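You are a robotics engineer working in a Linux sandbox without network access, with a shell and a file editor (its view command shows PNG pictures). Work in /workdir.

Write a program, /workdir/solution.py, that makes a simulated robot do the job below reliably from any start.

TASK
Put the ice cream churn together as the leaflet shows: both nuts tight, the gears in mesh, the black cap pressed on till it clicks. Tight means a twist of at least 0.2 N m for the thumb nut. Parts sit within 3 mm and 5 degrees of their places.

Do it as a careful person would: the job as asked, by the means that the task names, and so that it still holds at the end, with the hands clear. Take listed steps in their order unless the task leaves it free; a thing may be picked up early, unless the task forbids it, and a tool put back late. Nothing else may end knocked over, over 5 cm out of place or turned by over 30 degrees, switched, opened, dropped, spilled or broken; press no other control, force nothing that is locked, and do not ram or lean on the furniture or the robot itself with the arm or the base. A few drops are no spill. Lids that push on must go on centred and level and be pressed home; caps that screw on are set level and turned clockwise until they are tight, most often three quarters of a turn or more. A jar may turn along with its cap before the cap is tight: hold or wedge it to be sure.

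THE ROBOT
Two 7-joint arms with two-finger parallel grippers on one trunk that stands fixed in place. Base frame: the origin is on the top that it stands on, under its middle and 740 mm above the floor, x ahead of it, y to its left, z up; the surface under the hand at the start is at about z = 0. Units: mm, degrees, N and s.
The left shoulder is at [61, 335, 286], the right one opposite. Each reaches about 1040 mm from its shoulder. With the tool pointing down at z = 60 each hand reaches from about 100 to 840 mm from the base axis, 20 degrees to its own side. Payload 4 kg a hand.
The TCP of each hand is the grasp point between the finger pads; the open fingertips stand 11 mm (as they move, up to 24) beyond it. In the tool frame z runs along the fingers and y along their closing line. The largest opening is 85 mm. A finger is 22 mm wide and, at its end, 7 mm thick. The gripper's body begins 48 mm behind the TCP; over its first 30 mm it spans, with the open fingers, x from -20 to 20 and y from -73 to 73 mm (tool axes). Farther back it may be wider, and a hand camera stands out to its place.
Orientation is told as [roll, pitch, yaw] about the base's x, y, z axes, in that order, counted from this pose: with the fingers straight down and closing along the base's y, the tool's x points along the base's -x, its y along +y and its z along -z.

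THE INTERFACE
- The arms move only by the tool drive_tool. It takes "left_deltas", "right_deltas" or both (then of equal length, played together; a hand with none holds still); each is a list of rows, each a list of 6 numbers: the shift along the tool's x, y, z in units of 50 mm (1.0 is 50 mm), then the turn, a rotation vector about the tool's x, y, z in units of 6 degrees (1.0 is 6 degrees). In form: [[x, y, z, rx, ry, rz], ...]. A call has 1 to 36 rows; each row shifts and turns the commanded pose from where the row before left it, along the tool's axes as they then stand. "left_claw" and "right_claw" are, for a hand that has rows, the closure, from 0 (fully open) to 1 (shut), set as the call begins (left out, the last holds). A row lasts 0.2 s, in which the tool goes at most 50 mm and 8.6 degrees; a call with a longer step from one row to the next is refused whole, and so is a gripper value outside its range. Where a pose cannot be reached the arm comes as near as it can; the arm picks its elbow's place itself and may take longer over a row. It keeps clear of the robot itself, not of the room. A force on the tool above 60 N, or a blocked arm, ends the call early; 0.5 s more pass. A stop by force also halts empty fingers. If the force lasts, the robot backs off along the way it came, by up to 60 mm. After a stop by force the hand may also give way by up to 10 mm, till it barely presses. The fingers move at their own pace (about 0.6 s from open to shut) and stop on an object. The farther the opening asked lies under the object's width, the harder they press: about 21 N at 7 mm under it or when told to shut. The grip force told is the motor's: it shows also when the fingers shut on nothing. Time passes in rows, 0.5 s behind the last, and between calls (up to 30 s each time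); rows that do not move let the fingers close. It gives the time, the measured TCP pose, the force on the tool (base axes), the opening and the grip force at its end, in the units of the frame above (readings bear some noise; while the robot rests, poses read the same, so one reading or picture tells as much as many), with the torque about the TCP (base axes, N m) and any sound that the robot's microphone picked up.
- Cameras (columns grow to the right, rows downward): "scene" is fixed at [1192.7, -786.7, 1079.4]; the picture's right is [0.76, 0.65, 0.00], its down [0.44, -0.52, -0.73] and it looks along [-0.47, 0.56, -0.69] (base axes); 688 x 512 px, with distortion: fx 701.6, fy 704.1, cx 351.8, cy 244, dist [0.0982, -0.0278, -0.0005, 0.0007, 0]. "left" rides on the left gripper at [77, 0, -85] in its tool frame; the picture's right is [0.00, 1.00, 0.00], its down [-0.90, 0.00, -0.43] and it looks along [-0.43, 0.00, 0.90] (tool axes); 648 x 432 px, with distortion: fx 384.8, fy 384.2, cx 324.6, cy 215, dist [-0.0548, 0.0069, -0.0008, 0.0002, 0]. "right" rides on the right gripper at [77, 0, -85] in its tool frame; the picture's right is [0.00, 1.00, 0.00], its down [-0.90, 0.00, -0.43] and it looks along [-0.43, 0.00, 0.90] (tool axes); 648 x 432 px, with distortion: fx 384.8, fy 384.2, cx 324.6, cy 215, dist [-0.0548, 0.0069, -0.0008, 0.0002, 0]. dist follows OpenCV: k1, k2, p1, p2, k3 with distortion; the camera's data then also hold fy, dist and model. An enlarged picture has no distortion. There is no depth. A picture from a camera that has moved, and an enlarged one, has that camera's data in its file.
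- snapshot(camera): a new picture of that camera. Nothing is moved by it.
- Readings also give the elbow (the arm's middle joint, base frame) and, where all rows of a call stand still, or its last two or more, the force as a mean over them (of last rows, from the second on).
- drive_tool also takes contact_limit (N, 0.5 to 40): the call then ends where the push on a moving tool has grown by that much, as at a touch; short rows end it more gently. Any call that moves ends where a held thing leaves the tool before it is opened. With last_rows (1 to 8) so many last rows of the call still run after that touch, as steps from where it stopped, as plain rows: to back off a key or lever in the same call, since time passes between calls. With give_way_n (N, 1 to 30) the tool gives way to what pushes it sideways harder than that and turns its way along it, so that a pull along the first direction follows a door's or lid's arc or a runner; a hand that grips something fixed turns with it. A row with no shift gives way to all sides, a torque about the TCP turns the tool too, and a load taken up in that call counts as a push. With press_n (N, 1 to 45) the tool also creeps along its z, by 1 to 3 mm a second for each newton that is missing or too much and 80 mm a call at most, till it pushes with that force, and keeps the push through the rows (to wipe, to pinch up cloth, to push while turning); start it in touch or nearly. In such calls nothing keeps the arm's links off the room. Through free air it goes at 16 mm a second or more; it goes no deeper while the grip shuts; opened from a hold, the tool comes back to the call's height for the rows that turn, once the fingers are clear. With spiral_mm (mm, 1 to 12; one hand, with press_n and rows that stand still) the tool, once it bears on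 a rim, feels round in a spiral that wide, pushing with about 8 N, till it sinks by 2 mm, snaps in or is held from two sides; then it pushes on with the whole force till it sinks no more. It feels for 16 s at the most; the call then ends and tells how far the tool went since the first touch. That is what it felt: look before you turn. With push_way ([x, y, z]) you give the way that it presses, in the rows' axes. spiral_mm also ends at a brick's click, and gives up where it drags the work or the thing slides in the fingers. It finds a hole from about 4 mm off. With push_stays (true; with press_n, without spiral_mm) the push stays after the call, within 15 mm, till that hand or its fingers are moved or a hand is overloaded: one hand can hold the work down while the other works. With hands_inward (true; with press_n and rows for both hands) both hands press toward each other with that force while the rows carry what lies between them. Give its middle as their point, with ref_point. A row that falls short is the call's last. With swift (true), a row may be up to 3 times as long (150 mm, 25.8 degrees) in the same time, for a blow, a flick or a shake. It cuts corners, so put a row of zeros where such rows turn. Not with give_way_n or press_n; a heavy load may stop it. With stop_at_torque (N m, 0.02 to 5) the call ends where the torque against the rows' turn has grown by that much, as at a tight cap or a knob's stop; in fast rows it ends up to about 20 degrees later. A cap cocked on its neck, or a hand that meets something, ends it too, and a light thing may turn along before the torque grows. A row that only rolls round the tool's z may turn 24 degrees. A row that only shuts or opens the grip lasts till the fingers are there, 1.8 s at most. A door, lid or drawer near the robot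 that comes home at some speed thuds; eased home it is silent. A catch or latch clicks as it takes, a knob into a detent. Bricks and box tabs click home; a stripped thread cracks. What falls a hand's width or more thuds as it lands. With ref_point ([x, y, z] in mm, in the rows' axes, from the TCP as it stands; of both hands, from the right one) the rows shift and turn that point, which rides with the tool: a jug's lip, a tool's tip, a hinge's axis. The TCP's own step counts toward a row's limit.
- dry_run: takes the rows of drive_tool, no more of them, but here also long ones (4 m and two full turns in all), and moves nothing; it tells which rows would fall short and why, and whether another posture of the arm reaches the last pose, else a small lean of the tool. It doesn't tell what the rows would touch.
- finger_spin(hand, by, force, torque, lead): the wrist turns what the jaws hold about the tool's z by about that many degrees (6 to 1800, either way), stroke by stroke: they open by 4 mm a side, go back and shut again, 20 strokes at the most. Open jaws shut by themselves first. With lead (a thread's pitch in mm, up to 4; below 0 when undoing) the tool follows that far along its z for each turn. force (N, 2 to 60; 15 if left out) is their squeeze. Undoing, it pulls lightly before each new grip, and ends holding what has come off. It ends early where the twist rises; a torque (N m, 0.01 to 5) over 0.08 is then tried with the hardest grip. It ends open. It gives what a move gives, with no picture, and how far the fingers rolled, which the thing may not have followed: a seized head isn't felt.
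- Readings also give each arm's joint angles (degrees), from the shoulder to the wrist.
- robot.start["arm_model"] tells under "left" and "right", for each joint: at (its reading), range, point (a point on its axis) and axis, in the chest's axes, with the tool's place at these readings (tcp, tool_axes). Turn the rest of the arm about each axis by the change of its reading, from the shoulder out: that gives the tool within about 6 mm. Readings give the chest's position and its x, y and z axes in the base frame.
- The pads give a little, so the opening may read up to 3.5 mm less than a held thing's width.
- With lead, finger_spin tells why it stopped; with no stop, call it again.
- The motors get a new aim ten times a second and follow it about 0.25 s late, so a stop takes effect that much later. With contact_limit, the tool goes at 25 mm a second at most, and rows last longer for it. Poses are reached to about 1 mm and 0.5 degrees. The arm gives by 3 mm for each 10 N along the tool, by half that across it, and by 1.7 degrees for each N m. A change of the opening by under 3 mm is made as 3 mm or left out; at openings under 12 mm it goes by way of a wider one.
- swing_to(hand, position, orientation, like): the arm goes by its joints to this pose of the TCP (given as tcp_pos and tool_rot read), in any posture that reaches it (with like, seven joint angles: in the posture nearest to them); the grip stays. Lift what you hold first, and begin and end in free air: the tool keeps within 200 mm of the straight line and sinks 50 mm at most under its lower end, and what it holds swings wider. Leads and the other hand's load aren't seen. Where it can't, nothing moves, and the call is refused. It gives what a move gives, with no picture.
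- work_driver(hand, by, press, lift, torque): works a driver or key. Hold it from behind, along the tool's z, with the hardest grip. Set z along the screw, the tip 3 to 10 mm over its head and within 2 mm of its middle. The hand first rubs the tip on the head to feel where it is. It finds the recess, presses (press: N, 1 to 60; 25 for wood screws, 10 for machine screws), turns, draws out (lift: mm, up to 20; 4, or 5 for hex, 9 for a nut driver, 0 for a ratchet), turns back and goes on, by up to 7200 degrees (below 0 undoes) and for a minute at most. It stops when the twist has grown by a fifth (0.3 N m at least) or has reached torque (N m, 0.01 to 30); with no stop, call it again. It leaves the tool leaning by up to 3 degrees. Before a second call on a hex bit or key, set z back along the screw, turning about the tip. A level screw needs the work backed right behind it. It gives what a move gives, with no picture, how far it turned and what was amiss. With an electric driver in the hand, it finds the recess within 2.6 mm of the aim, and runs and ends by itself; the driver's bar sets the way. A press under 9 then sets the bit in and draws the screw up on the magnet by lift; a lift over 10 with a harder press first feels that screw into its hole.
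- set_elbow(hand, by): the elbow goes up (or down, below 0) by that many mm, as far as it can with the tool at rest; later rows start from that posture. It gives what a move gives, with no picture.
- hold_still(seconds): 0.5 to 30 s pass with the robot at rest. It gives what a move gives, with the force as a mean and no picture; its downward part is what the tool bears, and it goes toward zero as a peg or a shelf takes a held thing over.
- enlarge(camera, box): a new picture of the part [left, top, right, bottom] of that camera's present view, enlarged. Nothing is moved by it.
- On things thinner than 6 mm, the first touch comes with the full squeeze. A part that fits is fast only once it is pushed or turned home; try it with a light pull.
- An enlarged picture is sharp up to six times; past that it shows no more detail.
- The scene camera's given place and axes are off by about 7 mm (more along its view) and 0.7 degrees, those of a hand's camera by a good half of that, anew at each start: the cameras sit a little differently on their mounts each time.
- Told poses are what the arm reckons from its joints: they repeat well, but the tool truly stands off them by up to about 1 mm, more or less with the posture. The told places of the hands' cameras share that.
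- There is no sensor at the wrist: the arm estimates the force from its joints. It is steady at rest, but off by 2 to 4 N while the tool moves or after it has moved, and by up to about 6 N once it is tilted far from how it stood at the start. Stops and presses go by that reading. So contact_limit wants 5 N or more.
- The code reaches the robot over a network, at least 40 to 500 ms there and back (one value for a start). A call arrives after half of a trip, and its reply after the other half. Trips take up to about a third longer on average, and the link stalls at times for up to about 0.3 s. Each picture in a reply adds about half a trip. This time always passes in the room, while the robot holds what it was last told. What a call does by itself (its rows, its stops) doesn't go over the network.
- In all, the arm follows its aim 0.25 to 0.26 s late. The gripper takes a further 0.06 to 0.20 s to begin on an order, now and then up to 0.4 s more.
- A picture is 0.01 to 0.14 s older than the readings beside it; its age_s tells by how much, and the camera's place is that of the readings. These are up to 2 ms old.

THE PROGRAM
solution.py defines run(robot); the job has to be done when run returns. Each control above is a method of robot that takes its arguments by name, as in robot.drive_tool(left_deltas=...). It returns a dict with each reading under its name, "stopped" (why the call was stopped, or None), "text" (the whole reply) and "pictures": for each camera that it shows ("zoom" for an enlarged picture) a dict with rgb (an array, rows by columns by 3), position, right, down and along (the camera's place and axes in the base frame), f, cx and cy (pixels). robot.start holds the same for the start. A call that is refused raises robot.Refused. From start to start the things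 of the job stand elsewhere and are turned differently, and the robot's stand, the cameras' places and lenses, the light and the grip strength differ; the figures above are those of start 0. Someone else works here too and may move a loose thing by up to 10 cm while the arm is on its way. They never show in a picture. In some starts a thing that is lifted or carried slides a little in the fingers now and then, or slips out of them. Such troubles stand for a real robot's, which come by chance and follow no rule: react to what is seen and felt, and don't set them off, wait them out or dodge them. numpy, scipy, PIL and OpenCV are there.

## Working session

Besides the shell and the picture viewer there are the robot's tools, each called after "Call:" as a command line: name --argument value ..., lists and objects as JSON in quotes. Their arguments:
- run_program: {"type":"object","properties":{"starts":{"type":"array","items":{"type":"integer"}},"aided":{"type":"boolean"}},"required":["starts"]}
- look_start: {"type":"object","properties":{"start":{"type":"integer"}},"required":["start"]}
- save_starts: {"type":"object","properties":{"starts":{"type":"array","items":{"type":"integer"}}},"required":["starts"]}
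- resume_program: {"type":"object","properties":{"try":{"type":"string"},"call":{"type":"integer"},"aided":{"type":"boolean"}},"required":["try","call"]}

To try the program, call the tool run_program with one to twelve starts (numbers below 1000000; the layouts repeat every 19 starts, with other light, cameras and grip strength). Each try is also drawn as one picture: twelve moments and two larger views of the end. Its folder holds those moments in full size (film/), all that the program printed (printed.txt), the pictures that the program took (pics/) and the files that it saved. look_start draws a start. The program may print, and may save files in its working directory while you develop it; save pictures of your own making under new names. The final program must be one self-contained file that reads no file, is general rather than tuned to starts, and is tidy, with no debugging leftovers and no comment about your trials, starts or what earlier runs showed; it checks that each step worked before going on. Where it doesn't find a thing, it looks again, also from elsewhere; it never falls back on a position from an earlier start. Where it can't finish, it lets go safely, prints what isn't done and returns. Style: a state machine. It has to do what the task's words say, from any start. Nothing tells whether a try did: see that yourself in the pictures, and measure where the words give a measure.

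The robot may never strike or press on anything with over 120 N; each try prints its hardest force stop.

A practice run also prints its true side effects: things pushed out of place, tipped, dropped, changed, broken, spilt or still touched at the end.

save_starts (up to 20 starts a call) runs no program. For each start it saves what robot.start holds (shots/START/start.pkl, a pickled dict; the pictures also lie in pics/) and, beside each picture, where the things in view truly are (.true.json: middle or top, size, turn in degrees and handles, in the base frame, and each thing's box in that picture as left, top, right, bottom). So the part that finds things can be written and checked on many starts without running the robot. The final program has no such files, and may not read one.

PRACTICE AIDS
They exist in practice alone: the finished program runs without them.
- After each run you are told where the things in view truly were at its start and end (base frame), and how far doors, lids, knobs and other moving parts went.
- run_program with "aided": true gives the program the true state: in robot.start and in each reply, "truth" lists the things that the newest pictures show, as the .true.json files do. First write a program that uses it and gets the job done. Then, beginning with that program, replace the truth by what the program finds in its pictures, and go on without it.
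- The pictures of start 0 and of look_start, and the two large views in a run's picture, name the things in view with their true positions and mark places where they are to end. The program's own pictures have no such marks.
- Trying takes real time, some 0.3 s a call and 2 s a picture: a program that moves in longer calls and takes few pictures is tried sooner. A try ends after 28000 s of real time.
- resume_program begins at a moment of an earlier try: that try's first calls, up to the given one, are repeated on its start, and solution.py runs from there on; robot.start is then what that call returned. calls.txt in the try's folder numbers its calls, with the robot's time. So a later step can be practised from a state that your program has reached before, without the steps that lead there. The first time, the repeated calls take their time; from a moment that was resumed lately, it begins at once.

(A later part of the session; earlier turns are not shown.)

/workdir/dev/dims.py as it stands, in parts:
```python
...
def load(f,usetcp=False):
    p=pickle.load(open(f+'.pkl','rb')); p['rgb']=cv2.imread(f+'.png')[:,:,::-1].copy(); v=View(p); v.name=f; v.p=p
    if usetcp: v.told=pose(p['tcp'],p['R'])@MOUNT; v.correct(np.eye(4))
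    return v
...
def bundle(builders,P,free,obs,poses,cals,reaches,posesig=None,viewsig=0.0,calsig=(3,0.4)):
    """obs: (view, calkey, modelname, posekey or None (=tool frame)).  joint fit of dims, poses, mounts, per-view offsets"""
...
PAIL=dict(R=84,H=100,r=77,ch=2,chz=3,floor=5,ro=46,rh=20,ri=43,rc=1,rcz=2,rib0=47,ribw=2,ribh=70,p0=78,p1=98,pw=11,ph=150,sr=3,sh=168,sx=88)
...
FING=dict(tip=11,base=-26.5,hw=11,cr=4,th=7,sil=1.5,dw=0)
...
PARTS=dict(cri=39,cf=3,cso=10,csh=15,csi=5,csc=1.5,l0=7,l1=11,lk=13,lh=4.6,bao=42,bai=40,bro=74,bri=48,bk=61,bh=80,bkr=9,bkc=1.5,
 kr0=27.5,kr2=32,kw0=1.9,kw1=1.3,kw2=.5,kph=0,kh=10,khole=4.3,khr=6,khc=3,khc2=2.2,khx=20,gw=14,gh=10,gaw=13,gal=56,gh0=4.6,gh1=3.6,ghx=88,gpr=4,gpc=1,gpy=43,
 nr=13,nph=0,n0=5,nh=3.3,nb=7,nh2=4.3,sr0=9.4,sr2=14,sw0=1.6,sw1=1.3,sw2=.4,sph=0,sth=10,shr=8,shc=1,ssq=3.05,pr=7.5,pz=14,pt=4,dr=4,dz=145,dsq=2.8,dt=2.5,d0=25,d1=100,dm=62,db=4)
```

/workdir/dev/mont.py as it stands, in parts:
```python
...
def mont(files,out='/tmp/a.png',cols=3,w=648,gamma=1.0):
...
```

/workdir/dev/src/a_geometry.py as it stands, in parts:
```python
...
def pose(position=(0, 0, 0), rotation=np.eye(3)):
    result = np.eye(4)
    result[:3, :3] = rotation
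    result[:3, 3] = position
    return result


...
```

```bash
cd /workdir/dev; cat dims.py ex_lib.py mont.py
```

```text
import pickle,glob,sys,os
exec(open('/workdir/dev/src/a_geometry.py').read()); exec(open('/workdir/dev/src/c_vision.py').read())
from mont import mont
np.set_printoptions(suppress=True,precision=2,linewidth=200)
R0=np.diag([-1.,1,-1]); a_=np.radians(25.5)
MOUNT=pose([77,0,-85.],np.array([[0,1,0],[-np.cos(a_),0,-np.sin(a_)],[-np.sin(a_),0,np.cos(a_)]]).T)
def load(f,usetcp=False):
    p=pickle.load(open(f+'.pkl','rb')); p['rgb']=cv2.imread(f+'.png')[:,:,::-1].copy(); v=View(p); v.name=f; v.p=p
    if usetcp: v.told=pose(p['tcp'],p['R'])@MOUNT; v.correct(np.eye(4))
    return v
def draw(v,items,scale=1):
    im=cv2.resize(v.rgb[:,:,::-1],None,fx=scale,fy=scale,interpolation=cv2.INTER_CUBIC)
    im=(255*(im/255.)**0.8).astype(np.uint8)
    for sh,fr in items:
        idx=v.edges(sh,fr)
        if len(idx)==0: continue
        px=v.trace(sh,fr,idx)[1]
        for q in px: cv2.circle(im,(int((q[0]+.5)*scale*16-8),int((q[1]+.5)*scale*16-8)),14,(255,0,255),-1,cv2.LINE_AA,4)
    return im
REACHF=0.5
def bundle(builders,P,free,obs,poses,cals,reaches,posesig=None,viewsig=0.0,calsig=(3,0.4)):
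    """obs: (view, calkey, modelname, posekey or None (=tool frame)).  joint fit of dims, poses, mounts, per-view offsets"""
    pk=list(poses); ck=list(cals); vk=list({id(o[0]):o[0] for o in obs}.values())
    for v in vk:
        if not hasattr(v,'own'): v.own=np.zeros(6)
    n0=len(free); n1=n0+6*len(pk); n2=n1+6*len(ck); n=n2+6*len(vk)
    def cal(x): return pose(x[:3],cv2.Rodrigues(x[3:])[0])
    DV={}
    for reach in reaches:
        shapes={k:b(P) for k,b in builders.items()}
        dv={k:[] for k in builders}
        for k,b in builders.items():
            for f in free:
                
                if (k,f) not in DV or f=="cr": DV[k,f]=(np.array(b({**P,f:P[f]+0.01},raw=True).vertices)-shapes[k].vertices)/0.01
                dv[k].append(DV[k,f])
        J=[];M=[];W=[]
        for v,c,k,p in obs:
            sh=shapes[k]
            if p is None: v.correct(cal(cals[c])); fr=v.told@inverse(MOUNT)
            else: v.correct(cal(cals[c])@cal(v.own)); fr=poses[p]
            idx=v.edges(sh,fr)
            if len(idx)==0: continue
            pr=np.clip((reach if p is not None else min(reach,REACHF))*v.focal/np.linalg.norm(transform(fr,sh.middle)-v.eye),1.5,45); sc=max(.35*pr,.6)
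            pts,g,m,w=edge_rows(v,sh,fr,idx,pr)
            j=np.zeros((len(idx),n)); gl=g@fr[:3,:3]
            for i in range(n0):
                d=dv[k][i]; e=sh.ends[idx]; t=sh.shares[idx]
                j[:,i]=(gl*(d[e[:,0]]*(1-t)+d[e[:,1]]*t)).sum(1)
            gc=g@v.frame[:3,:3]; pc=transform(v.from_base,pts); jc=-np.hstack([gc,np.cross(pc,gc)])
            i=n1+6*ck.index(c); j[:,i:i+6]=jc
            if p is not None:
                i=n0+6*pk.index(p); j[:,i:i+6]=np.hstack([g,np.cross(pts-fr[:3,3],g)])
                i=n2+6*[id(x) for x in vk].index(id(v)); j[:,i:i+6]=jc
            J.append(j/sc);M.append(m/sc);W.append(w)
        sig=np.concatenate([np.full(n0,3.)]+[np.array((posesig or {}).get(p,[10,10,10,.001,.001,.1])) for p in pk]+[[calsig[0]]*3+[np.radians(calsig[1])]*3]*len(ck)+[[max(viewsig,1e-3)]*3+[max(viewsig,1e-3)/400]*3]*len(vk))
        pull=np.zeros(n); pull[n1:n2]=-np.concatenate([cals[c] for c in ck]); pull[n2:]=-np.concatenate([v.own for v in vk])
        J,M,W=np.vstack(J),np.concatenate(M),np.concatenate(W)
        st=robust_step(J,M,W,1/.35,np.diag(1/sig**2),pull)
        for i,f in enumerate(free): P[f]+=st[i]
        for i,p in enumerate(pk): poses[p]=nudged(poses[p],poses[p][:3,3],st[n0+6*i:n0+6*i+6])
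        for i,c in enumerate(ck): cals[c]=cals[c]+st[n1+6*i:n1+6*i+6]
        for i,v in enumerate(vk): v.own=v.own+st[n2+6*i:n2+6*i+6]
    print({f:round(float(P[f]),2) for f in free}); print('med miss',np.median(np.abs(M[W>0.3*W.max()])))
    for c in ck: print('cal',c,cals[c][:3],np.degrees(cals[c][3:]))
    for p in pk: print('pose',p,poses[p][:3,3],round(yaw_of(poses[p]),2),round(tilt_of(poses[p]),2))
    shapes={k:b(P) for k,b in builders.items()}
    ims=[]
    for v,c,k,p in obs:
        if p is None: v.correct(cal(cals[c])); fr=v.told@inverse(MOUNT)
        else: v.correct(cal(cals[c])@cal(v.own)); fr=poses[p]
        ims.append(draw(v,[(shapes[k],fr)],1.5))
    return ims
def fin(s,raw): return s if raw else s.done()
def pail(P,raw=False):
    s=Shape(3.)
    s.lathe([(0,0),(P['R'],0),(P['R'],P['H']),(P['r']+P['ch'],P['H']),(P['r'],P['H']-P['chz']),(P['r'],P['floor']),(P['ro'],P['floor']),(P['ro'],P['rh']),(P['ri']+P['rc'],P['rh']),(P['ri'],P['rh']-P['rcz']),(P['ri'],P['floor']),(0,P['floor'])],64,crease=15)
    for k in range(4): s.box((P['rib0'],-P['ribw'],P['floor']),(P['r'],P['ribw'],P['ribh']),frame=upright((0,0,0),90*k))
    for k in (0,180):
        s.box((P['p0'],-P['pw'],60),(P['p1'],P['pw'],P['ph']),frame=upright((0,0,0),k))
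        s.lathe([(0,P['ph']),(P['sr'],P['ph']),(P['sr'],P['sh']-1.2),(P['sr']-1,P['sh']),(0,P['sh'])],16,centre=(P['sx']*(1 if k else -1),0))
    return fin(s,raw)
PAIL=dict(R=84,H=100,r=77,ch=2,chz=3,floor=5,ro=46,rh=20,ri=43,rc=1,rcz=2,rib0=47,ribw=2,ribh=70,p0=78,p1=98,pw=11,ph=150,sr=3,sh=168,sx=88)
def drop(w): 
    return np.sqrt(57.5**2-(37-(85.4-w)/2)**2)-44
def fingers(P,w,raw=False):
    s=Shape(1.); dz=drop(w); tip=P['tip']+dz; base=P['base']+dz; hw=P['hw']; r=P['cr']; w=w+P['dw']
    arc=[(hw-r+r*np.cos(a),tip-r+r*np.sin(a)) for a in np.radians(np.linspace(0,90,7))]
    out=[(-hw,base),(hw,base)]+arc+[(-x,z) for x,z in arc[::-1]]
    for sg in (1,-1):
        fr=pose((0,0,0),turn(Z,0 if sg<0 else 180)@turn(X,90))
        s.prism(out,w/2,w/2+P['th'],frame=fr)
        y=sg*(w/2+P['sil'])
        s.mark([(hw,y,base),(hw,y,tip-r)],X,closed=False)
    return fin(s,raw)
FING=dict(tip=11,base=-26.5,hw=11,cr=4,th=7,sil=1.5,dw=0)
def coarse_cal(vs,shapes):
    offs=grid((9,1.),(9,1.),(12,1.5)); sc=0
    for v,s in zip(vs,shapes):
        v.correct(np.eye(4)); fr=v.told@inverse(MOUNT)
        sc=sc+scan(s,fr,[v],-offs@v.told[:3,:3].T,0.8)[0]
    return np.r_[offs[np.argmax(sc)],0,0,0]
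FING.update(th=6.64,sil=1.57,cr=4.8,hw=10.92,base=-26.33)
PAIL.update(R=85,H=105,r=76.7,ch=2.1,chz=2,floor=12,ro=46.9,rh=25.8,ri=42.6,rc=2,rcz=1.7,rib0=46.2,ribw=2.9,ribh=84.5,p0=78.9,pw=11.8,ph=149.7)
def can(P,raw=False):
    s=Shape(2.)
    s.lathe([(0,0),(42,0),(42,115),(P['cri'],115),(P['cri'],P['cf']),(P['cso'],P['cf']),(P['cso'],P['csh']),(P['csi']+P['csc'],P['csh']),(P['csi'],P['csh']-P['csc']),(P['csi'],P['cf']),(0,P['cf'])],64)
    return fin(s,raw)
def lid(P,raw=False):
    s=Shape(1.5)
    s.lathe([(0,0),(38,0),(38,P['l0']),(44,P['l0']),(44,P['l1']),(P['lk'],P['l1']),(P['lk'],27),(0,27)],64).hole(circle(P['lh'],32),27)
    return fin(s,raw)
def block(P,raw=False):
    s=Shape(2.)
    ao=np.radians(np.linspace(-P['bao'],P['bao'],17)); ai=np.radians(np.linspace(P['bai'],-P['bai'],17))
    out=np.vstack([np.c_[np.cos(ao),np.sin(ao)]*P['bro'],np.c_[np.cos(ai),np.sin(ai)]*P['bri']])
    s.prism(out-[P['bk'],0],0,P['bh'],strip=True)
    s.lathe([(0,P['bh']),(P['bkr'],P['bh']),(P['bkr'],105-P['bkc']),(P['bkr']-P['bkc'],105),(0,105)],32)
    return fin(s,raw)
def teeth(n,r0,r1,r2,w0,w1,w2,ph=0):
    pts=np.array([(r0,-w0),(r1,-w1),(r2,-w2),(r2,w2),(r1,w1),(r0,w0)])
    return np.vstack([pts@turn(Z,ph+360*k/n)[:2,:2].T for k in range(n)])
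def crank(P,raw=False):
    s=Shape(1.5)
    s.prism(teeth(30,P['kr0'],30,P['kr2'],P['kw0'],P['kw1'],P['kw2'],P['kph']),0,P['kh']).hole(circle(P['khole'],32),P['kh'])
    s.lathe([(0,P['kh']),(P['khr'],P['kh']),(P['khr'],40-P['khc']),(P['khr']-P['khc2'],40),(0,40)],24,centre=(P['khx'],0))
    return fin(s,raw)
def bridge(P,raw=False):
    s=Shape(2.)
    s.box((-102,-P['gw'],0),(102,P['gw'],P['gh'])).box((-P['gaw'],P['gw'],0),(P['gaw'],P['gal'],P['gh']))
    s.hole(circle(P['gh0'],24),P['gh'])
    for x in (-1,1): s.hole(circle(P['gh1'],24,0,(x*P['ghx'],0)),P['gh'])
    s.lathe([(0,P['gh']),(P['gpr'],P['gh']),(P['gpr'],30-P['gpc']),(P['gpr']-P['gpc'],30),(0,30)],24,centre=(0,P['gpy']))
    return fin(s,raw)
def nut(P,raw=False):
    s=Shape(.7)
    s.prism(circle(P['nr'],12,P['nph']),P['n0'],15,crease=40).hole(circle(P['nh'],12,P['nph']),15)
    s.lathe([(0,0),(P['nb'],0),(P['nb'],P['n0']),(0,P['n0'])],32).hole(circle(P['nh2'],32),0,-1)
    return fin(s,raw)
def gear(P,raw=False):
    s=Shape(.8)
    s.prism(teeth(12,P['sr0'],12,P['sr2'],P['sw0'],P['sw1'],P['sw2'],P['sph']),0,P['sth'])
    s.lathe([(0,P['sth']),(P['shr'],P['sth']),(P['shr'],21-P['shc']),(P['shr']-P['shc'],21),(0,21)],32).hole(circle(P['ssq']*2**.5,4,45),21)
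    return fin(s,raw)
def cap(P,raw=False):
    s=Shape(.6)
    s.lathe([(0,0),(P['pr'],0),(P['pr'],P['pz']),(P['pt'],17),(0,17)],32)
    return fin(s,raw)
def paddle(P,raw=False):
    s=Shape(1.5)
    s.lathe([(0,0),(P['dr'],0),(P['dr'],P['dz']),(0,P['dz'])],16).prism(circle(P['dsq']*2**.5,4,45),P['dz'],165)
    for sg in (1,-1): s.box((sg*33.5-3,-P['dt'],P['d0']),(sg*33.5+3,P['dt'],P['d1']))
    for z in (P['d0']+P['db'],P['dm'],P['d1']-P['db']): s.box((-30.5,-P['dt'],z-P['db']),(30.5,P['dt'],z+P['db']))
    return fin(s,raw)
PARTS=dict(cri=39,cf=3,cso=10,csh=15,csi=5,csc=1.5,l0=7,l1=11,lk=13,lh=4.6,bao=42,bai=40,bro=74,bri=48,bk=61,bh=80,bkr=9,bkc=1.5,
 kr0=27.5,kr2=32,kw0=1.9,kw1=1.3,kw2=.5,kph=0,kh=10,khole=4.3,khr=6,khc=3,khc2=2.2,khx=20,gw=14,gh=10,gaw=13,gal=56,gh0=4.6,gh1=3.6,ghx=88,gpr=4,gpc=1,gpy=43,
 nr=13,nph=0,n0=5,nh=3.3,nb=7,nh2=4.3,sr0=9.4,sr2=14,sw0=1.6,sw1=1.3,sw2=.4,sph=0,sth=10,shr=8,shc=1,ssq=3.05,pr=7.5,pz=14,pt=4,dr=4,dz=145,dsq=2.8,dt=2.5,d0=25,d1=100,dm=62,db=4)
import numpy as np, cv2, time, pickle
from scipy.spatial.transform import Rotation as Rot
R0=np.diag([-1.,1,-1])
def rpy2R(r): return Rot.from_euler('xyz',r,degrees=True).as_matrix()@R0
def R2rpy(R): return Rot.from_matrix(R@R0).as_euler('xyz',degrees=True)
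def unit(v): v=np.asarray(v,float); return v/np.linalg.norm(v)
CAMP=np.array([77,0,-85.]); a=np.radians(25.5)
CAMR=np.array([[0,1,0],[-np.cos(a),0,-np.sin(a)],[-np.sin(a),0,np.cos(a)]]).T
class Bot:
    def __init__(s,robot):
        s.r=robot; s.last=robot.start; s.log=[]; s.truth=robot.start.get('truth')
    def pose(s,h): return np.array(s.last[h+'_tcp_pos']),rpy2R(s.last[h+'_tool_rot'])
    def upd(s,r):
        s.last={**s.last,**r}; return r
    def rows(s,p0,Ra,p1,Rb,step=45,turn=8):
        rv=Rot.from_matrix(Ra.T@Rb).as_rotvec()
        n=int(max(1,np.ceil(np.linalg.norm(p1-p0)/step),np.ceil(np.degrees(np.linalg.norm(rv))/turn)))
        out=[];R=Ra
        for i in range(n):
            out.append(list(R.T@(p1-p0)/n/50)+list(np.degrees(rv)/n/6)); R=R@Rot.from_rotvec(rv/n).as_matrix()
        return [[float(x) for x in r] for r in out]
    def move(s,h,p,R,claw=None,step=45,**kw):
        p0,Ra=s.pose(h); rows=s.rows(p0,Ra,np.array(p,float),R,step)
        for k in range(0,len(rows),36):
            a={h+'_deltas':rows[k:k+36]}
            if claw is not None: a[h+'_claw']=claw
            t=time.time();t0=s.last['time_s']
            r=s.upd(s.r.drive_tool(**a,**kw))
            q,Q=s.pose(h)
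            print(h,'move',np.round(p,1),'err',np.round(q-p,1),np.round(np.degrees(Rot.from_matrix(Q@R.T).as_rotvec()),2),'sim %.1f real %.1f'%(r['time_s']-t0,time.time()-t),r['stopped'],r[h+'_wrist_force'],r[h+'_width'],r[h+'_grasp_force'],r[h+'_joint angles'],[ (k,v) for k,v in r.items() if 'reach' in k or 'sound' in k])
        return r
    def swing(s,h,p,R,**kw):
        t=time.time();t0=s.last['time_s']
        try: r=s.upd(s.r.swing_to(hand=h,position=[float(x) for x in p],orientation=[float(x) for x in R2rpy(R)],**kw))
        except s.r.Refused as e:
            print('refused',e); return None
        q,Q=s.pose(h)
        print(h,'swing',np.round(p,1),'err',np.round(q-p,1),np.round(np.degrees(Rot.from_matrix(Q@R.T).as_rotvec()),2),'sim %.1f real %.1f'%(r['time_s']-t0,time.time()-t),r['stopped'],r[h+'_wrist_force'],r[h+'_joint angles'])
        return r
    def view_pose(s,target,az,tilt,dist):
        az,tilt=np.radians([az,tilt])
        al=np.array([np.cos(az)*np.sin(tilt),np.sin(az)*np.sin(tilt),-np.cos(tilt)])
        ri=np.array([-np.sin(az),np.cos(az),0]); dn=np.cross(al,ri)
        R=np.array([ri,dn,al]).T@CAMR.T
        return np.array(target)-al*dist-R@CAMP,R
    def keep(s,name,cam,p):
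        cv2.imwrite(name+'.png',p['rgb'][:,:,::-1])
        d={k:v for k,v in p.items() if k!='rgb'}
        if cam!='scene': d['tcp'],d['R']=s.pose(cam)
        d['cam']=cam
        pickle.dump(d,open(name+'.pkl','wb'))
    def snap(s,cam,name):
        r=s.r.snapshot(camera=cam); p=r['pictures'][cam]; s.keep(name,cam,p); return p
    def zoom(s,cam,target,size,name):
        if cam=='scene':
            p=s.r.start['pictures']['scene']; C=p['position']; M=np.array([p['right'],p['down'],p['along']]).T
        else:
            p=s.r.start['pictures'][cam]; q,Q=s.pose(cam); C=q+Q@CAMP; M=Q@CAMR
        v=M.T@(np.array(target)-C); u=p['f']*v[:2]/v[2]+[p['cx'],p['cy']]; hh=p['f']*size/v[2]/2
        H,W=p['rgb'].shape[:2]
        box=[max(0,u[0]-hh*W/H),max(0,u[1]-hh),min(W,u[0]+hh*W/H),min(H,u[1]+hh)]
        r=s.r.enlarge(camera=cam,box=[int(x) for x in box]); z=r['pictures']['zoom']; s.keep(name,cam,z); return z
import sys,cv2,numpy as np,os
def mont(files,out='/tmp/a.png',cols=3,w=648,gamma=1.0):
    ims=[]
    for f in files:
        a=cv2.imread(f) if isinstance(f,str) else f
        if a is None: continue
        a=cv2.resize(a,(w,int(a.shape[0]*w/a.shape[1])),interpolation=cv2.INTER_AREA if w<a.shape[1] else cv2.INTER_CUBIC)
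        if gamma!=1: a=(255*(a/255.)**gamma).astype(np.uint8)
        if isinstance(f,str): cv2.putText(a,os.path.basename(f)[:-4],(4,14),0,0.5,(0,255,255),1)
        ims.append(a)
    h=max(a.shape[0] for a in ims)
    ims=[cv2.copyMakeBorder(a,0,h-a.shape[0],0,0,0) for a in ims]
    while len(ims)%cols: ims.append(ims[0]*0)
    cv2.imwrite(out,np.vstack([np.hstack(ims[i:i+cols]) for i in range(0,len(ims),cols)]))
if __name__=='__main__':
    mont(sys.argv[3:],cols=int(sys.argv[1]),w=int(sys.argv[2]),gamma=float(os.environ.get('G',1)),out=os.environ.get('O','/tmp/a.png'))
```

View /workdir/start0/pics/000_scene.png

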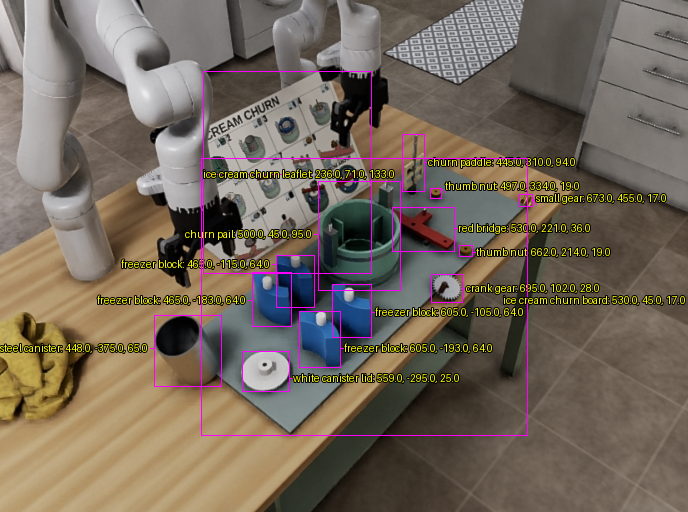

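```bash
cd /workdir/dev; cat d1.py d2.py ex2.py; ls ../runs/003_start4/*.png | xargs -n1 basename | tr '\n' ' '; cat ../shots/4/pics/*scene.true.json | head -c 3500; python3 -c "
import pickle
s=pickle.load(open('/workdir/shots/4/start.pkl','rb'))
print(s.keys()); print(s['arm_model'])"
```

```text
from dims import *
P={**PAIL,**FING}; P.update(R=85,H=105.3,r=76.7,ch=2,chz=2,floor=10,ro=47,rh=25.5,ri=43,rc=1,rcz=1,rib0=46.2,ribw=2.9,ribh=85,p0=79,pw=11.8,th=6.64,sil=1.57,cr=4.8,hw=10.92,base=-26.33)
B={'p':pail,'fo':lambda P,raw=False:fingers(P,85.2,raw),'fc':lambda P,raw=False:fingers(P,34.3,raw)}
obs=[];poses={};cals={};obs2=[]
for st,ps in ((16,upright([500,-5,11],90)),(0,upright([500,45,11],90)),(14,upright([462.8,31.8,11],135))):
  for h in ('left','right'):
    d=f'../runs/004_start{st}/{h}_'; k=f'{h}{st}'; poses[k]=ps
    o=[(load(d+n),k,m,None) for n,m in (('fing1','fo'),('fing-1','fo'),('fingc','fc'))]
    cals[k]=coarse_cal([x[0] for x in o],[B[x[2]](P) for x in o]); obs+=o
    obs2+=[(load(d+n),k,'p',k) for n in ['pail0','pail90','pail180','pail270']]
import dims; dims.REACHF=2
ims=bundle(B,P,[],obs,{},cals,[1.5,1,.7,.5])
dims.REACHF=.4
ims=bundle(B,P,[],obs+obs2,poses,cals,[3,2,1.5,1],posesig={k:[10,10,10,.001,.001,.1] for k in poses},viewsig=.15)
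ims=bundle(B,P,[k for k in list(PAIL)+list(FING) if k not in('p1','sh','dw')],obs+obs2,poses,cals,[1.5,1,1,1,.7,.7,.5,.5],viewsig=.15)
pickle.dump((P,cals,poses),open('d1.pkl','wb'))
mont(ims[:3]+ims[18:21],cols=3,w=648)
from dims import *
import dims,json
P={**PAIL,**FING,**PARTS}
B={'fo':lambda P,raw=False:fingers(P,85.2,raw)}
d='../runs/003_start4/'
st=pickle.load(open('../shots/4/start.pkl','rb'))
cals={};obs=[]
for h,ns in (('left',['pail0','pail1','bridge0','bridge1','stud0']),('right',['can1','can2'])):
    o=[(View(st['pictures'][h]),h,'fo',None)]+[(load(d+n),h,'fo',None) for n in ns]
    cals[h]=coarse_cal([x[0] for x in o],[B['fo'](P)]*len(o)); obs+=o
dims.REACHF=2
bundle(B,P,[],obs,{},cals,[1.5,1,.7,.5,.4])
pickle.dump(cals,open('cal4.pkl','wb'))
def cal(x): return pose(x[:3],cv2.Rodrigues(x[3:])[0])
S={'can':(can,'right',upright([499,-451,11]),['can0','can1','can2']),
'lid':(lid,'right',upright([659,-450,11]),['lid0','lid1','lid2']),
'blk':(block,'right',upright([655,-287.5,11],90),['blk0','blk1','blk2']),
'crank':(crank,'left',upright([710,-21,11],40),['crank0','crank1']),
'bridge':(bridge,'left',upright([580,100,21],0),['bridge0','bridge1','bridgez']),
'nut':(nut,'left',upright([725,119,11],157),['nut0','nut1']),
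'nutb':(nut,'left',pose([762,217,15],turn(Z,-112)@turn(X,180)),['nutb0','nutb1']),
'gear':(gear,'left',upright([664,314,11],-41),['gear0','gear1']),
'cap':(cap,'left',upright([456,331,11]),['cap0','cap1']),
'pad':(paddle,'left',upright([495,210,11],90),['pad0','pad1','padfoot','padtop'])}
ims=[];poses={}
for k,(b,h,fr,ns) in S.items():
    vs=[load(d+n) for n in ns]
    for v in vs: v.correct(cal(cals[h]))
    sh=b(P); offs=grid((3,.5),(3,.5),(1,1))
    fr=shifted(fr,offs[np.argmax(scan(sh,fr,vs,offs,.7)[0])])
    fr=fit(sh,fr,vs,[1.5,1,.5],swivel=(.01,.01,10)); poses[k]=fr
    print(k,fr[:3,3],yaw_of(fr),agreement(sh,fr,vs))
    ims+=[draw(v,[(sh,fr)],1.5) for v in (vs[1:] if k in('blk','pad') else vs[-1:])]
pickle.dump(poses,open('poses4.pkl','wb'))
mont(ims,cols=4,w=500)
def run(robot):
    b=Bot(robot)
    T={t['name']:t for t in b.truth}
    pail=np.array(T['churn pail']['centre']); pail[2]=110
    print('t0',time.time())
    for h,sg in (('left',1),('right',-1)):
        o='right' if h=='left' else 'left'
        b.swing(o,[350,-sg*400,330],rpy2R([0,0,0]))
        k=0
        for yaw,off in ((0,(0,0)),(90,(0,0)),(180,(0,0)),(270,(0,0))):
            p=pail+[0,0,170]
            R=rpy2R([0,0,yaw])
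            if yaw==0: b.swing(h,p,R)
            else: b.move(h,p,R)
            b.zoom(h,pail,210,f'{h}_pail{yaw}')
            if yaw==0:
                b.snap(h,f'{h}_full')
                for s in (1,-1):
                    q,Q=b.pose(h)
                    b.zoom(h,q+Q@[0,s*46,-4],50,f'{h}_fing{s}')
                for cl in (0.6,):
                    b.move(h,p,R,claw=cl)
                    b.upd(robot.hold_still(seconds=0.5))
                    print(b.last[h+'_width'])
                    q,Q=b.pose(h)
                    b.zoom(h,q+Q@[0,0,5],50,f'{h}_fingc')
                b.move(h,p,R,claw=0)
        if h=='left':
            for d in ([0.5,0,0],[0.5,0,0],[0,0.5,0],[0,-0.5,0],[0,0,0],[0,0,0],[-1,0,0],[0,0,-5],[0,0,5]):
                q,Q=b.pose(h); b.move(h,q+d,R)
            b.upd(robot.hold_still(seconds=1)); print(b.last['text'])
            print(robot.dry_run(left_deltas=[[0,0,0,0,0,-20]]))
        b.swing(h,[350,sg*400,330],rpy2R([0,0,0]))
    print('t1',time.time())
blk0.png blk1.png blk2.png bridge0.png bridge1.png bridgez.png can0.png can1.png can2.png cap0.png cap1.png crank0.png crank1.png film.png floor0.png gear0.png gear1.png lid0.png lid1.png lid2.png nut0.png nut1.png nutb0.png nutb1.png pad0.png pad1.png padfoot.png padtop.png pail0.png pail1.png stud0.png {"time_s": 0.0, "things": [{"name": "steel canister", "centre": [499.0, -451.0, 69.0], "size": [84.0, 84.0, 115.0], "yaw": -73.0, "tilt": 0, "foot_top_z": [11.0, 126.0], "box": [126, 278, 201, 374]}, {"name": "freezer block", "centre": [655.0, -205.0, 64.0], "size": [37.0, 100.0, 105.0], "yaw": -90.0, "tilt": 0, "foot_top_z": [11.0, 116.0], "box": [330, 262, 377, 328]}, {"name": "freezer block", "centre": [655.0, -293.0, 64.0], "size": [37.0, 100.0, 105.0], "yaw": 90.0, "tilt": 0, "foot_top_z":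 [11.0, 116.0], "box": [291, 289, 339, 360]}, {"name": "freezer block", "centre": [515.0, -215.0, 64.0], "size": [37.0, 100.0, 105.0], "yaw": 90.0, "tilt": 0, "foot_top_z": [11.0, 116.0], "box": [267, 230, 310, 293]}, {"name": "freezer block", "centre": [442.0, -314.0, 64.0], "size": [37.0, 100.0, 105.0], "yaw": 101.0, "tilt": 0, "foot_top_z": [11.0, 116.0], "box": [190, 239, 242, 304]}, {"name": "churn paddle", "centre": [495.0, 210.0, 94.0], "size": [73.0, 8.0, 165.0], "yaw": 90.0, "tilt": 0, "foot_top_z": [11.0, 176.0], "box": [410, 115, 435, 182]}, {"name": "white canister lid", "centre": [659.0, -450.0, 25.0], "size": [88.0, 88.0, 27.0], "yaw": -41.0, "tilt": 0, "foot_top_z": [11.0, 38.0], "box": [208, 378, 272, 432]}, {"name": "red bridge", "centre": [580.0, 121.0, 36.0], "size": [204.0, 70.0, 30.0], "yaw": 0.0, "tilt": 0, "foot_top_z": [21.0, 51.0], "box": [410, 195, 471, 239]}, {"name": "small gear", "centre": [664.0, 314.0, 22.0], "size": [28.0, 28.0, 21.0], "yaw": -41.0, "tilt": 0, "foot_top_z": [11.0, 32.0], "box": [505, 183, 519, 197]}, {"name": "crank gear", "centre": [710.0, -21.0, 31.0], "size": [64.0, 64.0, 40.0], "yaw": 40.0, "tilt": 0, "foot_top_z": [11.0, 51.0], "box": [424, 257, 461, 287]}, {"name": "thumb nut", "centre": [762.0, 217.0, 8.0], "size": [26.0, 26.0, 15.0], "yaw": -112.0, "tilt": 180, "foot_top_z": [0.0, 15.0], "box": [524, 226, 539, 237]}, {"name": "thumb nut", "centre": [725.0, 119.0, 19.0], "size": [26.0, 26.0, 15.0], "yaw": 157.0, "tilt": 0, "foot_top_z": [11.0, 26.0], "box": [483, 234, 498, 246]}, {"name": "pin cap", "centre": [456.0, 331.0, 20.0], "size": [15.0, 15.0, 17.0], "yaw": -139.0, "tilt": 0, "foot_top_z": [11.0, 28.0], "box": [433, 153, 440, 162]}, {"name": "churn pail", "centre": [550.0, -55.0, 95.0], "size": [196.0, 170.0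, 168.0], "yaw": 90.0, "tilt": 0, "foot_top_z": [11.0, 179.0], "box": [316, 154, 410, 277]}, {"name": "ice cream churn leaflet", "centre": [257.0, -40.0, 133.0], "size": [420.0, 193.0, 265.0], "yaw": 80.0, "tilt": 0, "foot_top_z": [0.0, 265.0], "box": [144, 48, 365, 246]}, {"name": "ice cream churn board", "centre": [580.0, -55.0, 17.0], "size": [800.0, 300.0, 33.0], "yaw": 90.0, "tilt": 0, "foot_top_z": [0.0, 33.0], "box": [183, 155, 547, 444]}]}dict_keys(['stopped', 'text', 'time_s', 'left_tcp_pos', 'left_tool_rot', 'left_wrist_force', 'left_wrist_torque', 'left_width', 'left_grasp_force', 'left_joint angles', 'left_elbow', 'right_tcp_pos', 'right_tool_rot', 'right_wrist_force', 'right_wrist_torque', 'right_width', 'right_grasp_force', 'right_joint angles', 'right_elbow', 'chest position', 'chest axes', 'pictures', 'arm_model'])
{'left': {'at': [21.66, 22.56, -18.0, 68.46, 6.95, 89.96, 141.61], 'range': [[-175.0, 175.0], [-126.0, 126.0], [-175.0, 175.0], [2.0, 145.0], [-175.0, 175.0], [-117.0, 117.0], [-175.0, 175.0]], 'point': [[60.0, 330.0, -128.3], [62.0, 335.0, 0.0], [139.4, 311.1, 194.3], [210.5, 276.4, 389.3], [370.0, 142.1, 390.0], [452.9, 76.2, 390.0], [453.1, 76.4, 222.5]], 'axis': [[0.0, 0.0, -1.0], [0.369, 0.9294, 0.0], [0.3566, -0.1416, 0.9235], [0.6162, 0.7786, -0.1186], [0.7841, -0.6206, -0.0004], [0.6206, 0.7841, 0.0025], [0.0019, 0.0017, -1.0]], 'slides': [False, False, False, False, False, False, False], 'tcp': [453.4, 76.6, 80.5], 'tool_axes': [[-1.0, -0.0005, -0.0019], [-0.0005, 1.0, 0.0017], [0.0019, 0.0017, -1.0]]}, 'right': {'at': [29.28, 24.51, 60.76, 81.1, -21.25, 86.54, -149.53], 'range': [[-175.0, 175.0], [-126.0, 126.0], [-175.0, 175.0], [2.0, 145.0], [-175.0, 175.0], [-117.0, 117.0], [-175.0, 175.0]], 'point': [[60.0, -330.0, -128.3], [62.6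, -334.7, 0.0], [141.9, -297.6, 191.5], [220.9, -249.7, 380.6], [403.1, -350.0, 365.9], [494.4, -403.4, 359.6], [494.6, -403.4, 192.2]], 'axis': [[0.0, 0.0, 1.0], [-0.489, 0.8723, 0.0], [-0.3618, -0.2028, -0.9099], [0.4538, 0.8143, -0.362], [-0.8605, 0.5059, 0.0594], [0.5068, 0.8621, -0.0001], [-0.0009, 0.0006, 1.0]], 'slides': [False, False, False, False, False, False, False], 'tcp': [494.7, -403.4, 50.1], 'tool_axes': [[-1.0, -0.0004, -0.0009], [-0.0004, 1.0, -0.0006], [0.0009, -0.0006, -1.0]]}}
```

```bash
cd /workdir/dev; cat > d3.py <<'E'
from dims import *
import dims
P={**PAIL,**FING,**PARTS}; P['bh']=84
d='../runs/003_start4/'
cals=pickle.load(open('cal4.pkl','rb')); poses0=pickle.load(open('poses4.pkl','rb'))
S={'can':(can,'right',['can0','can1','can2'],['cri','cf','cso','csh','csi','csc']),
'lid':(lid,'right',['lid0','lid1','lid2'],['l0','l1','lk','lh']),
'blk':(block,'right',['blk0','blk1','blk2'],['bao','bai','bro','bri','bk','bh','bkr','bkc']),
'crank':(crank,'left',['crank0','crank1'],['kr0','kr2','kw0','kw1','kw2','kh','khole','khr','khc','khc2','khx']),
'bridge':(bridge,'left',['bridge0','bridge1','bridgez'],['gw','gh','gaw','gal','gh0','gh1','ghx','gpr','gpc','gpy']),
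'nut':(nut,'left',['nut0','nut1'],['nr','n0','nh','nb']),
'nutb':(nut,'left',['nutb0','nutb1'],['nr','n0','nh2','nb']),
'gear':(gear,'left',['gear0','gear1'],['sr0','sr2','sw0','sw1','sw2','sth','shr','shc','ssq']),
'cap':(cap,'left',['cap0','cap1'],['pr','pz','pt']),
'pad':(paddle,'left',['pad0','pad1','padfoot','padtop'],['dr','dz','dsq','dt','d0','d1','dm','db'])}
ims=[]
for k in sys.argv[1:]:
    b,h,ns,free=S[k]
    obs=[(load(d+n),h,k,k) for n in ns]
    c={h:cals[h].copy()}; ps={k:poses0[k]}
    import copy
    # mount held fixed by a tight prior around the finger result
    for o in obs: o[0].told=o[0].told@pose(c[h][:3],cv2.Rodrigues(c[h][3:])[0])
    c={h:np.zeros(6)}
    print('==',k)
    ims+=bundle({k:b},P,free,obs,ps,c,[2,1.5,1,1,.7,.7,.5,.4,.3,.3],posesig={k:[10,10,1,.001,.001,.1]},viewsig=.1,calsig=(.05,.01))
mont(ims,cols=3,w=660)
E
python3 d3.py can lid blk
```

```text
== can
{'cri': 38.77, 'cf': 5.14, 'cso': 11.24, 'csh': 16.55, 'csi': 3.92, 'csc': 3.48}
med miss 0.2853867
cal right [ 0.04  0.01 -0.03] [-0.    0.01 -0.  ]
pose can [ 498.73 -450.84   10.19] -0.79 0.21
== lid
{'l0': 6.99, 'l1': 11.05, 'lk': 13.01, 'lh': 4.66}
med miss 0.16853094
cal right [ 0.01  0.01 -0.01] [-0.  0.  0.]
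pose lid [ 659.15 -449.44   10.26] 0.71 0.21
== blk
{'bao': 41.47, 'bai': 39.23, 'bro': 74.34, 'bri': 48.74, 'bk': 60.96, 'bh': 84.71, 'bkr': 8.98, 'bkc': -0.02}
med miss 0.36624154
cal right [0.02 0.01 0.  ] [-0.  0.  0.]
pose blk [ 654.51 -287.69   11.44] 90.04 0.11
```

View /tmp/a.png

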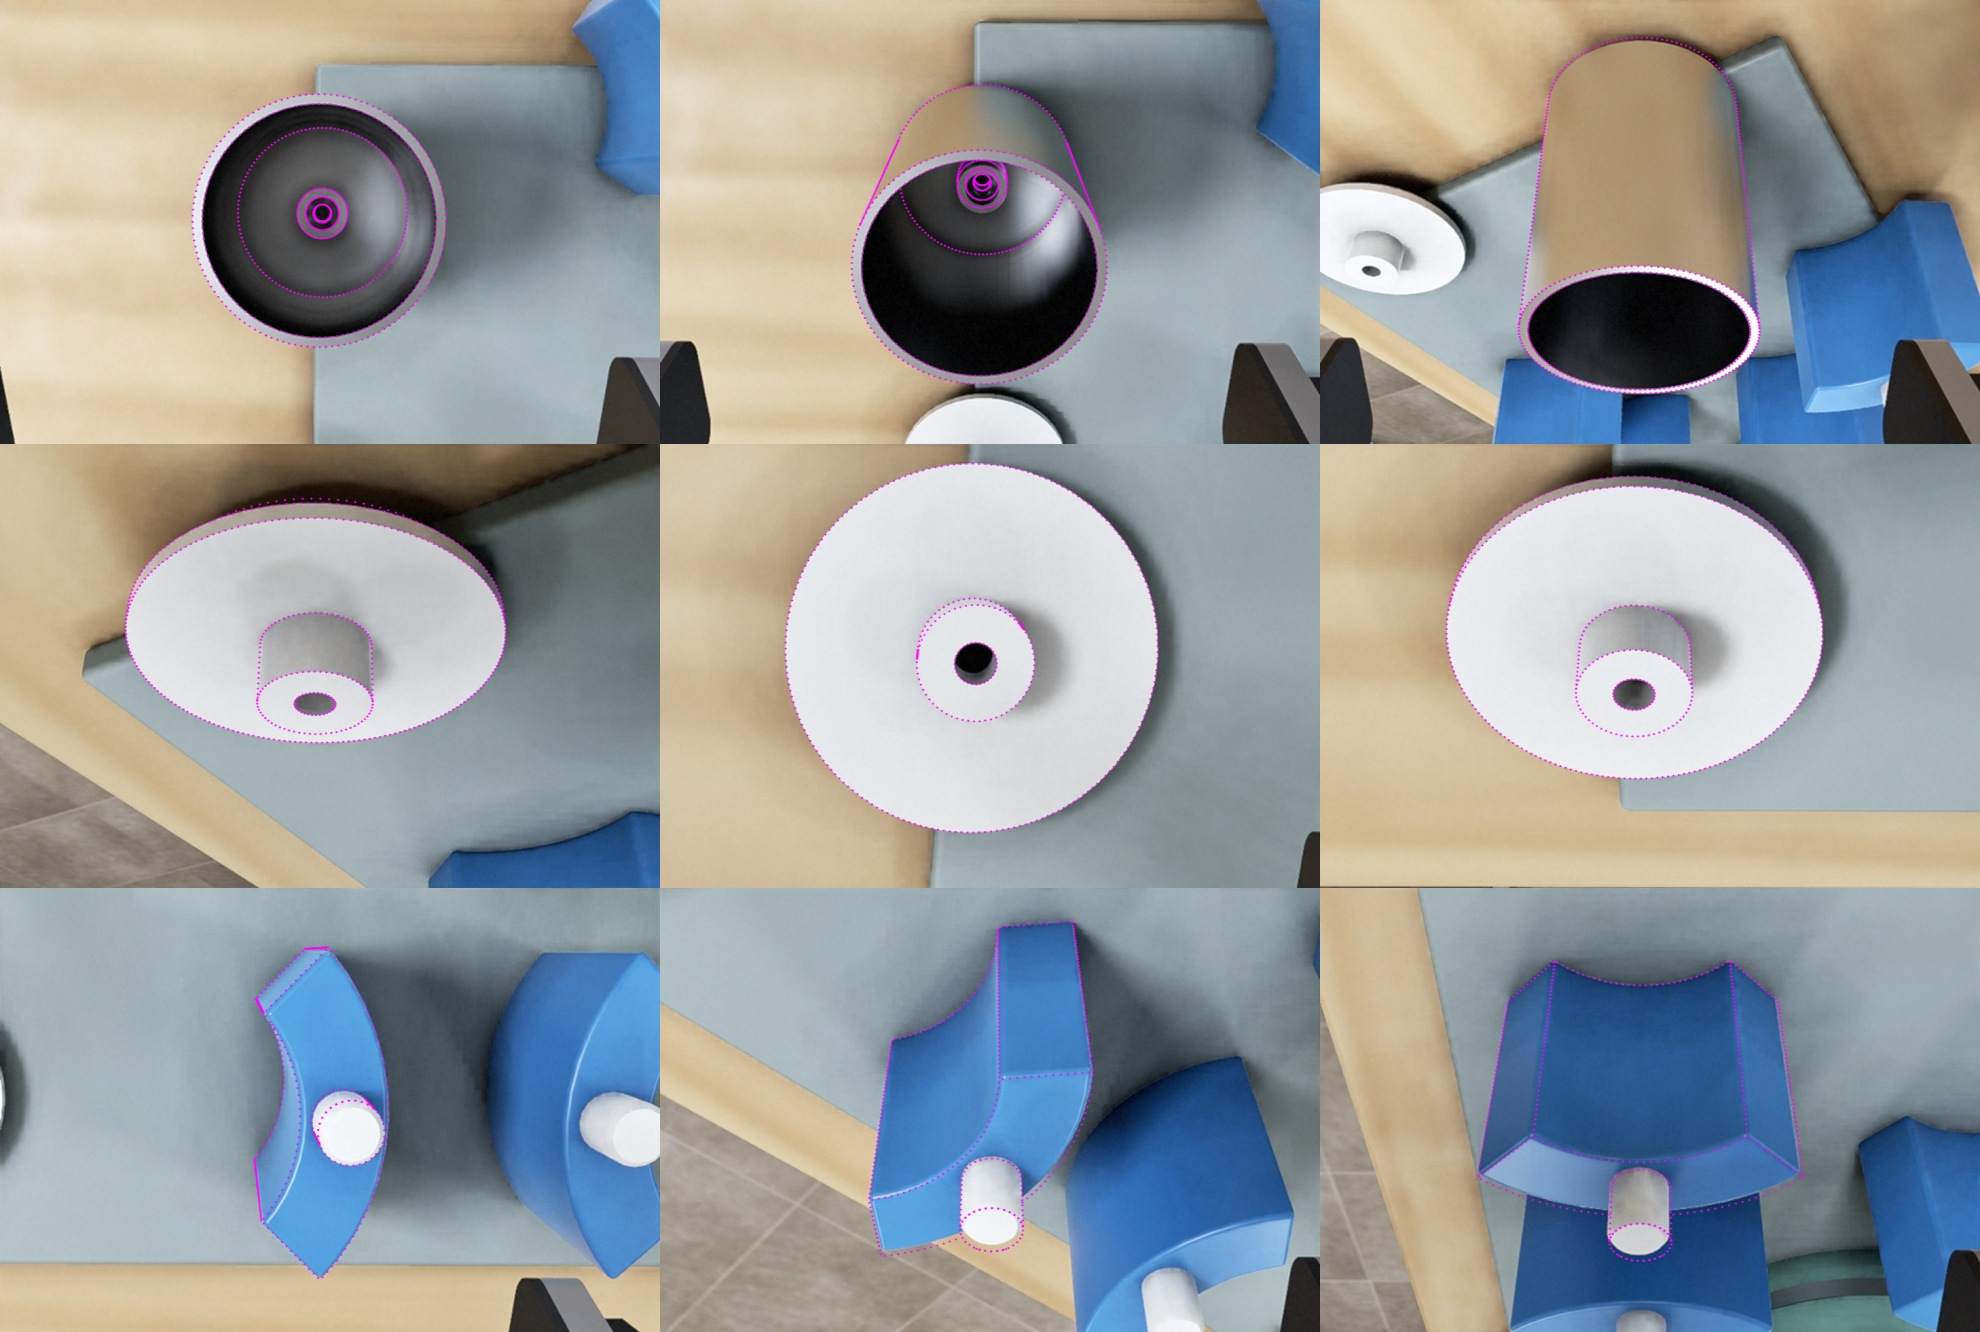

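```bash
cd /workdir/dev; sed -i "s/P\['bh'\]=84/P['bh']=80; P['bkc']=2/" d3.py; sed -i 's/mont(ims,cols=3,w=660)/mont(ims,cols=int(os.environ.get("C",3)),w=int(os.environ.get("W",500)))/' d3.py; python3 d3.py blk crank bridge nut nutb gear cap pad >/tmp/o.txt; grep -v '^cal' /tmp/o.txt; C=4 W=480 python3 d3.py blk crank bridge >/dev/null
```

```text
== blk
{'bao': 41.16, 'bai': 39.08, 'bro': 74.84, 'bri': 49.14, 'bk': 61.5, 'bh': 83.09, 'bkr': 8.79, 'bkc': -0.03}
med miss 0.4608768
pose blk [ 654.48 -287.43   11.2 ] 90.19 0.17
== crank
{'kr0': 27.33, 'kr2': 32.1, 'kw0': 1.56, 'kw1': 1.29, 'kw2': 0.55, 'kh': 8.95, 'khole': 4.18, 'khr': 6.02, 'khc': 3.23, 'khc2': 1.98, 'khx': 20.07}
med miss 0.20190267
pose crank [710.63 -20.87  10.52] 40.03 0.11
== bridge
{'gw': 14.14, 'gh': 9.42, 'gaw': 12.99, 'gal': 55.79, 'gh0': 4.87, 'gh1': 3.53, 'ghx': 87.95, 'gpr': 4.03, 'gpc': 1.83, 'gpy': 42.34}
med miss 0.33868197
pose bridge [579.83 100.07  21.78] -0.03 0.26
== nut
{'nr': 12.95, 'n0': 5.02, 'nh': 3.3, 'nb': 7.0}
med miss 0.10998356411262639
pose nut [724.41 119.03  12.58] 156.53 0.07
== nutb
{'nr': 13.06, 'n0': 5.01, 'nh2': 4.38, 'nb': 7.05}
med miss 0.10600597156847079
pose nutb [762.88 216.36  15.28] -111.77 179.93
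== gear
{'sr0': 9.21, 'sr2': 13.96, 'sw0': 1.53, 'sw1': 1.23, 'sw2': 0.53, 'sth': 9.04, 'shr': 7.96, 'shc': 0.51, 'ssq': 3.01}
med miss 0.1933740521467845
pose gear [664.21 313.71  12.07] -41.21 0.15
== cap
{'pr': 7.48, 'pz': 13.92, 'pt': 4.0}
med miss 0.14256769760272825
pose cap [455.87 330.98  11.56] -2.3 0.02
== pad
{'dr': 4.0, 'dz': 145.51, 'dsq': 2.8, 'dt': 2.27, 'd0': 25.25, 'd1': 100.88, 'dm': 60.23, 'db': 5.53}
med miss 0.20678990057671887
pose pad [494.81 210.6   11.53] 90.03 0.21
```

View /tmp/a.png

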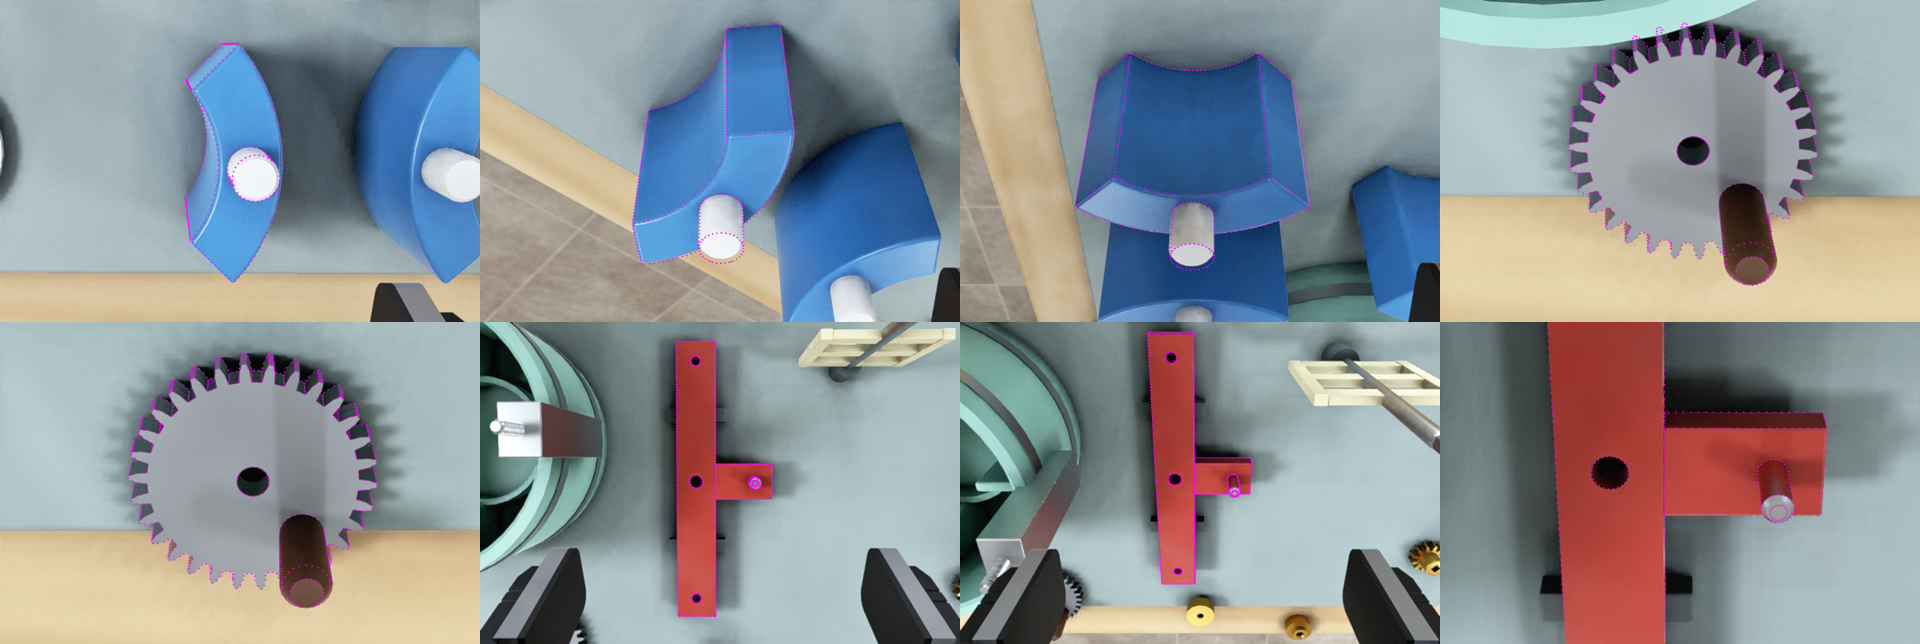

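```bash
cd /workdir/dev; sed -i "s/'bkr','bkc'\]/'bkr']/" d3.py;  C=4 W=480 python3 d3.py blk pad gear cap nutb | grep -A2 '== blk'
```

```text
== blk
{'bao': 41.27, 'bai': 39.08, 'bro': 74.8, 'bri': 49.1, 'bk': 61.97, 'bh': 82.99, 'bkr': 8.51}
med miss 0.49618194
```

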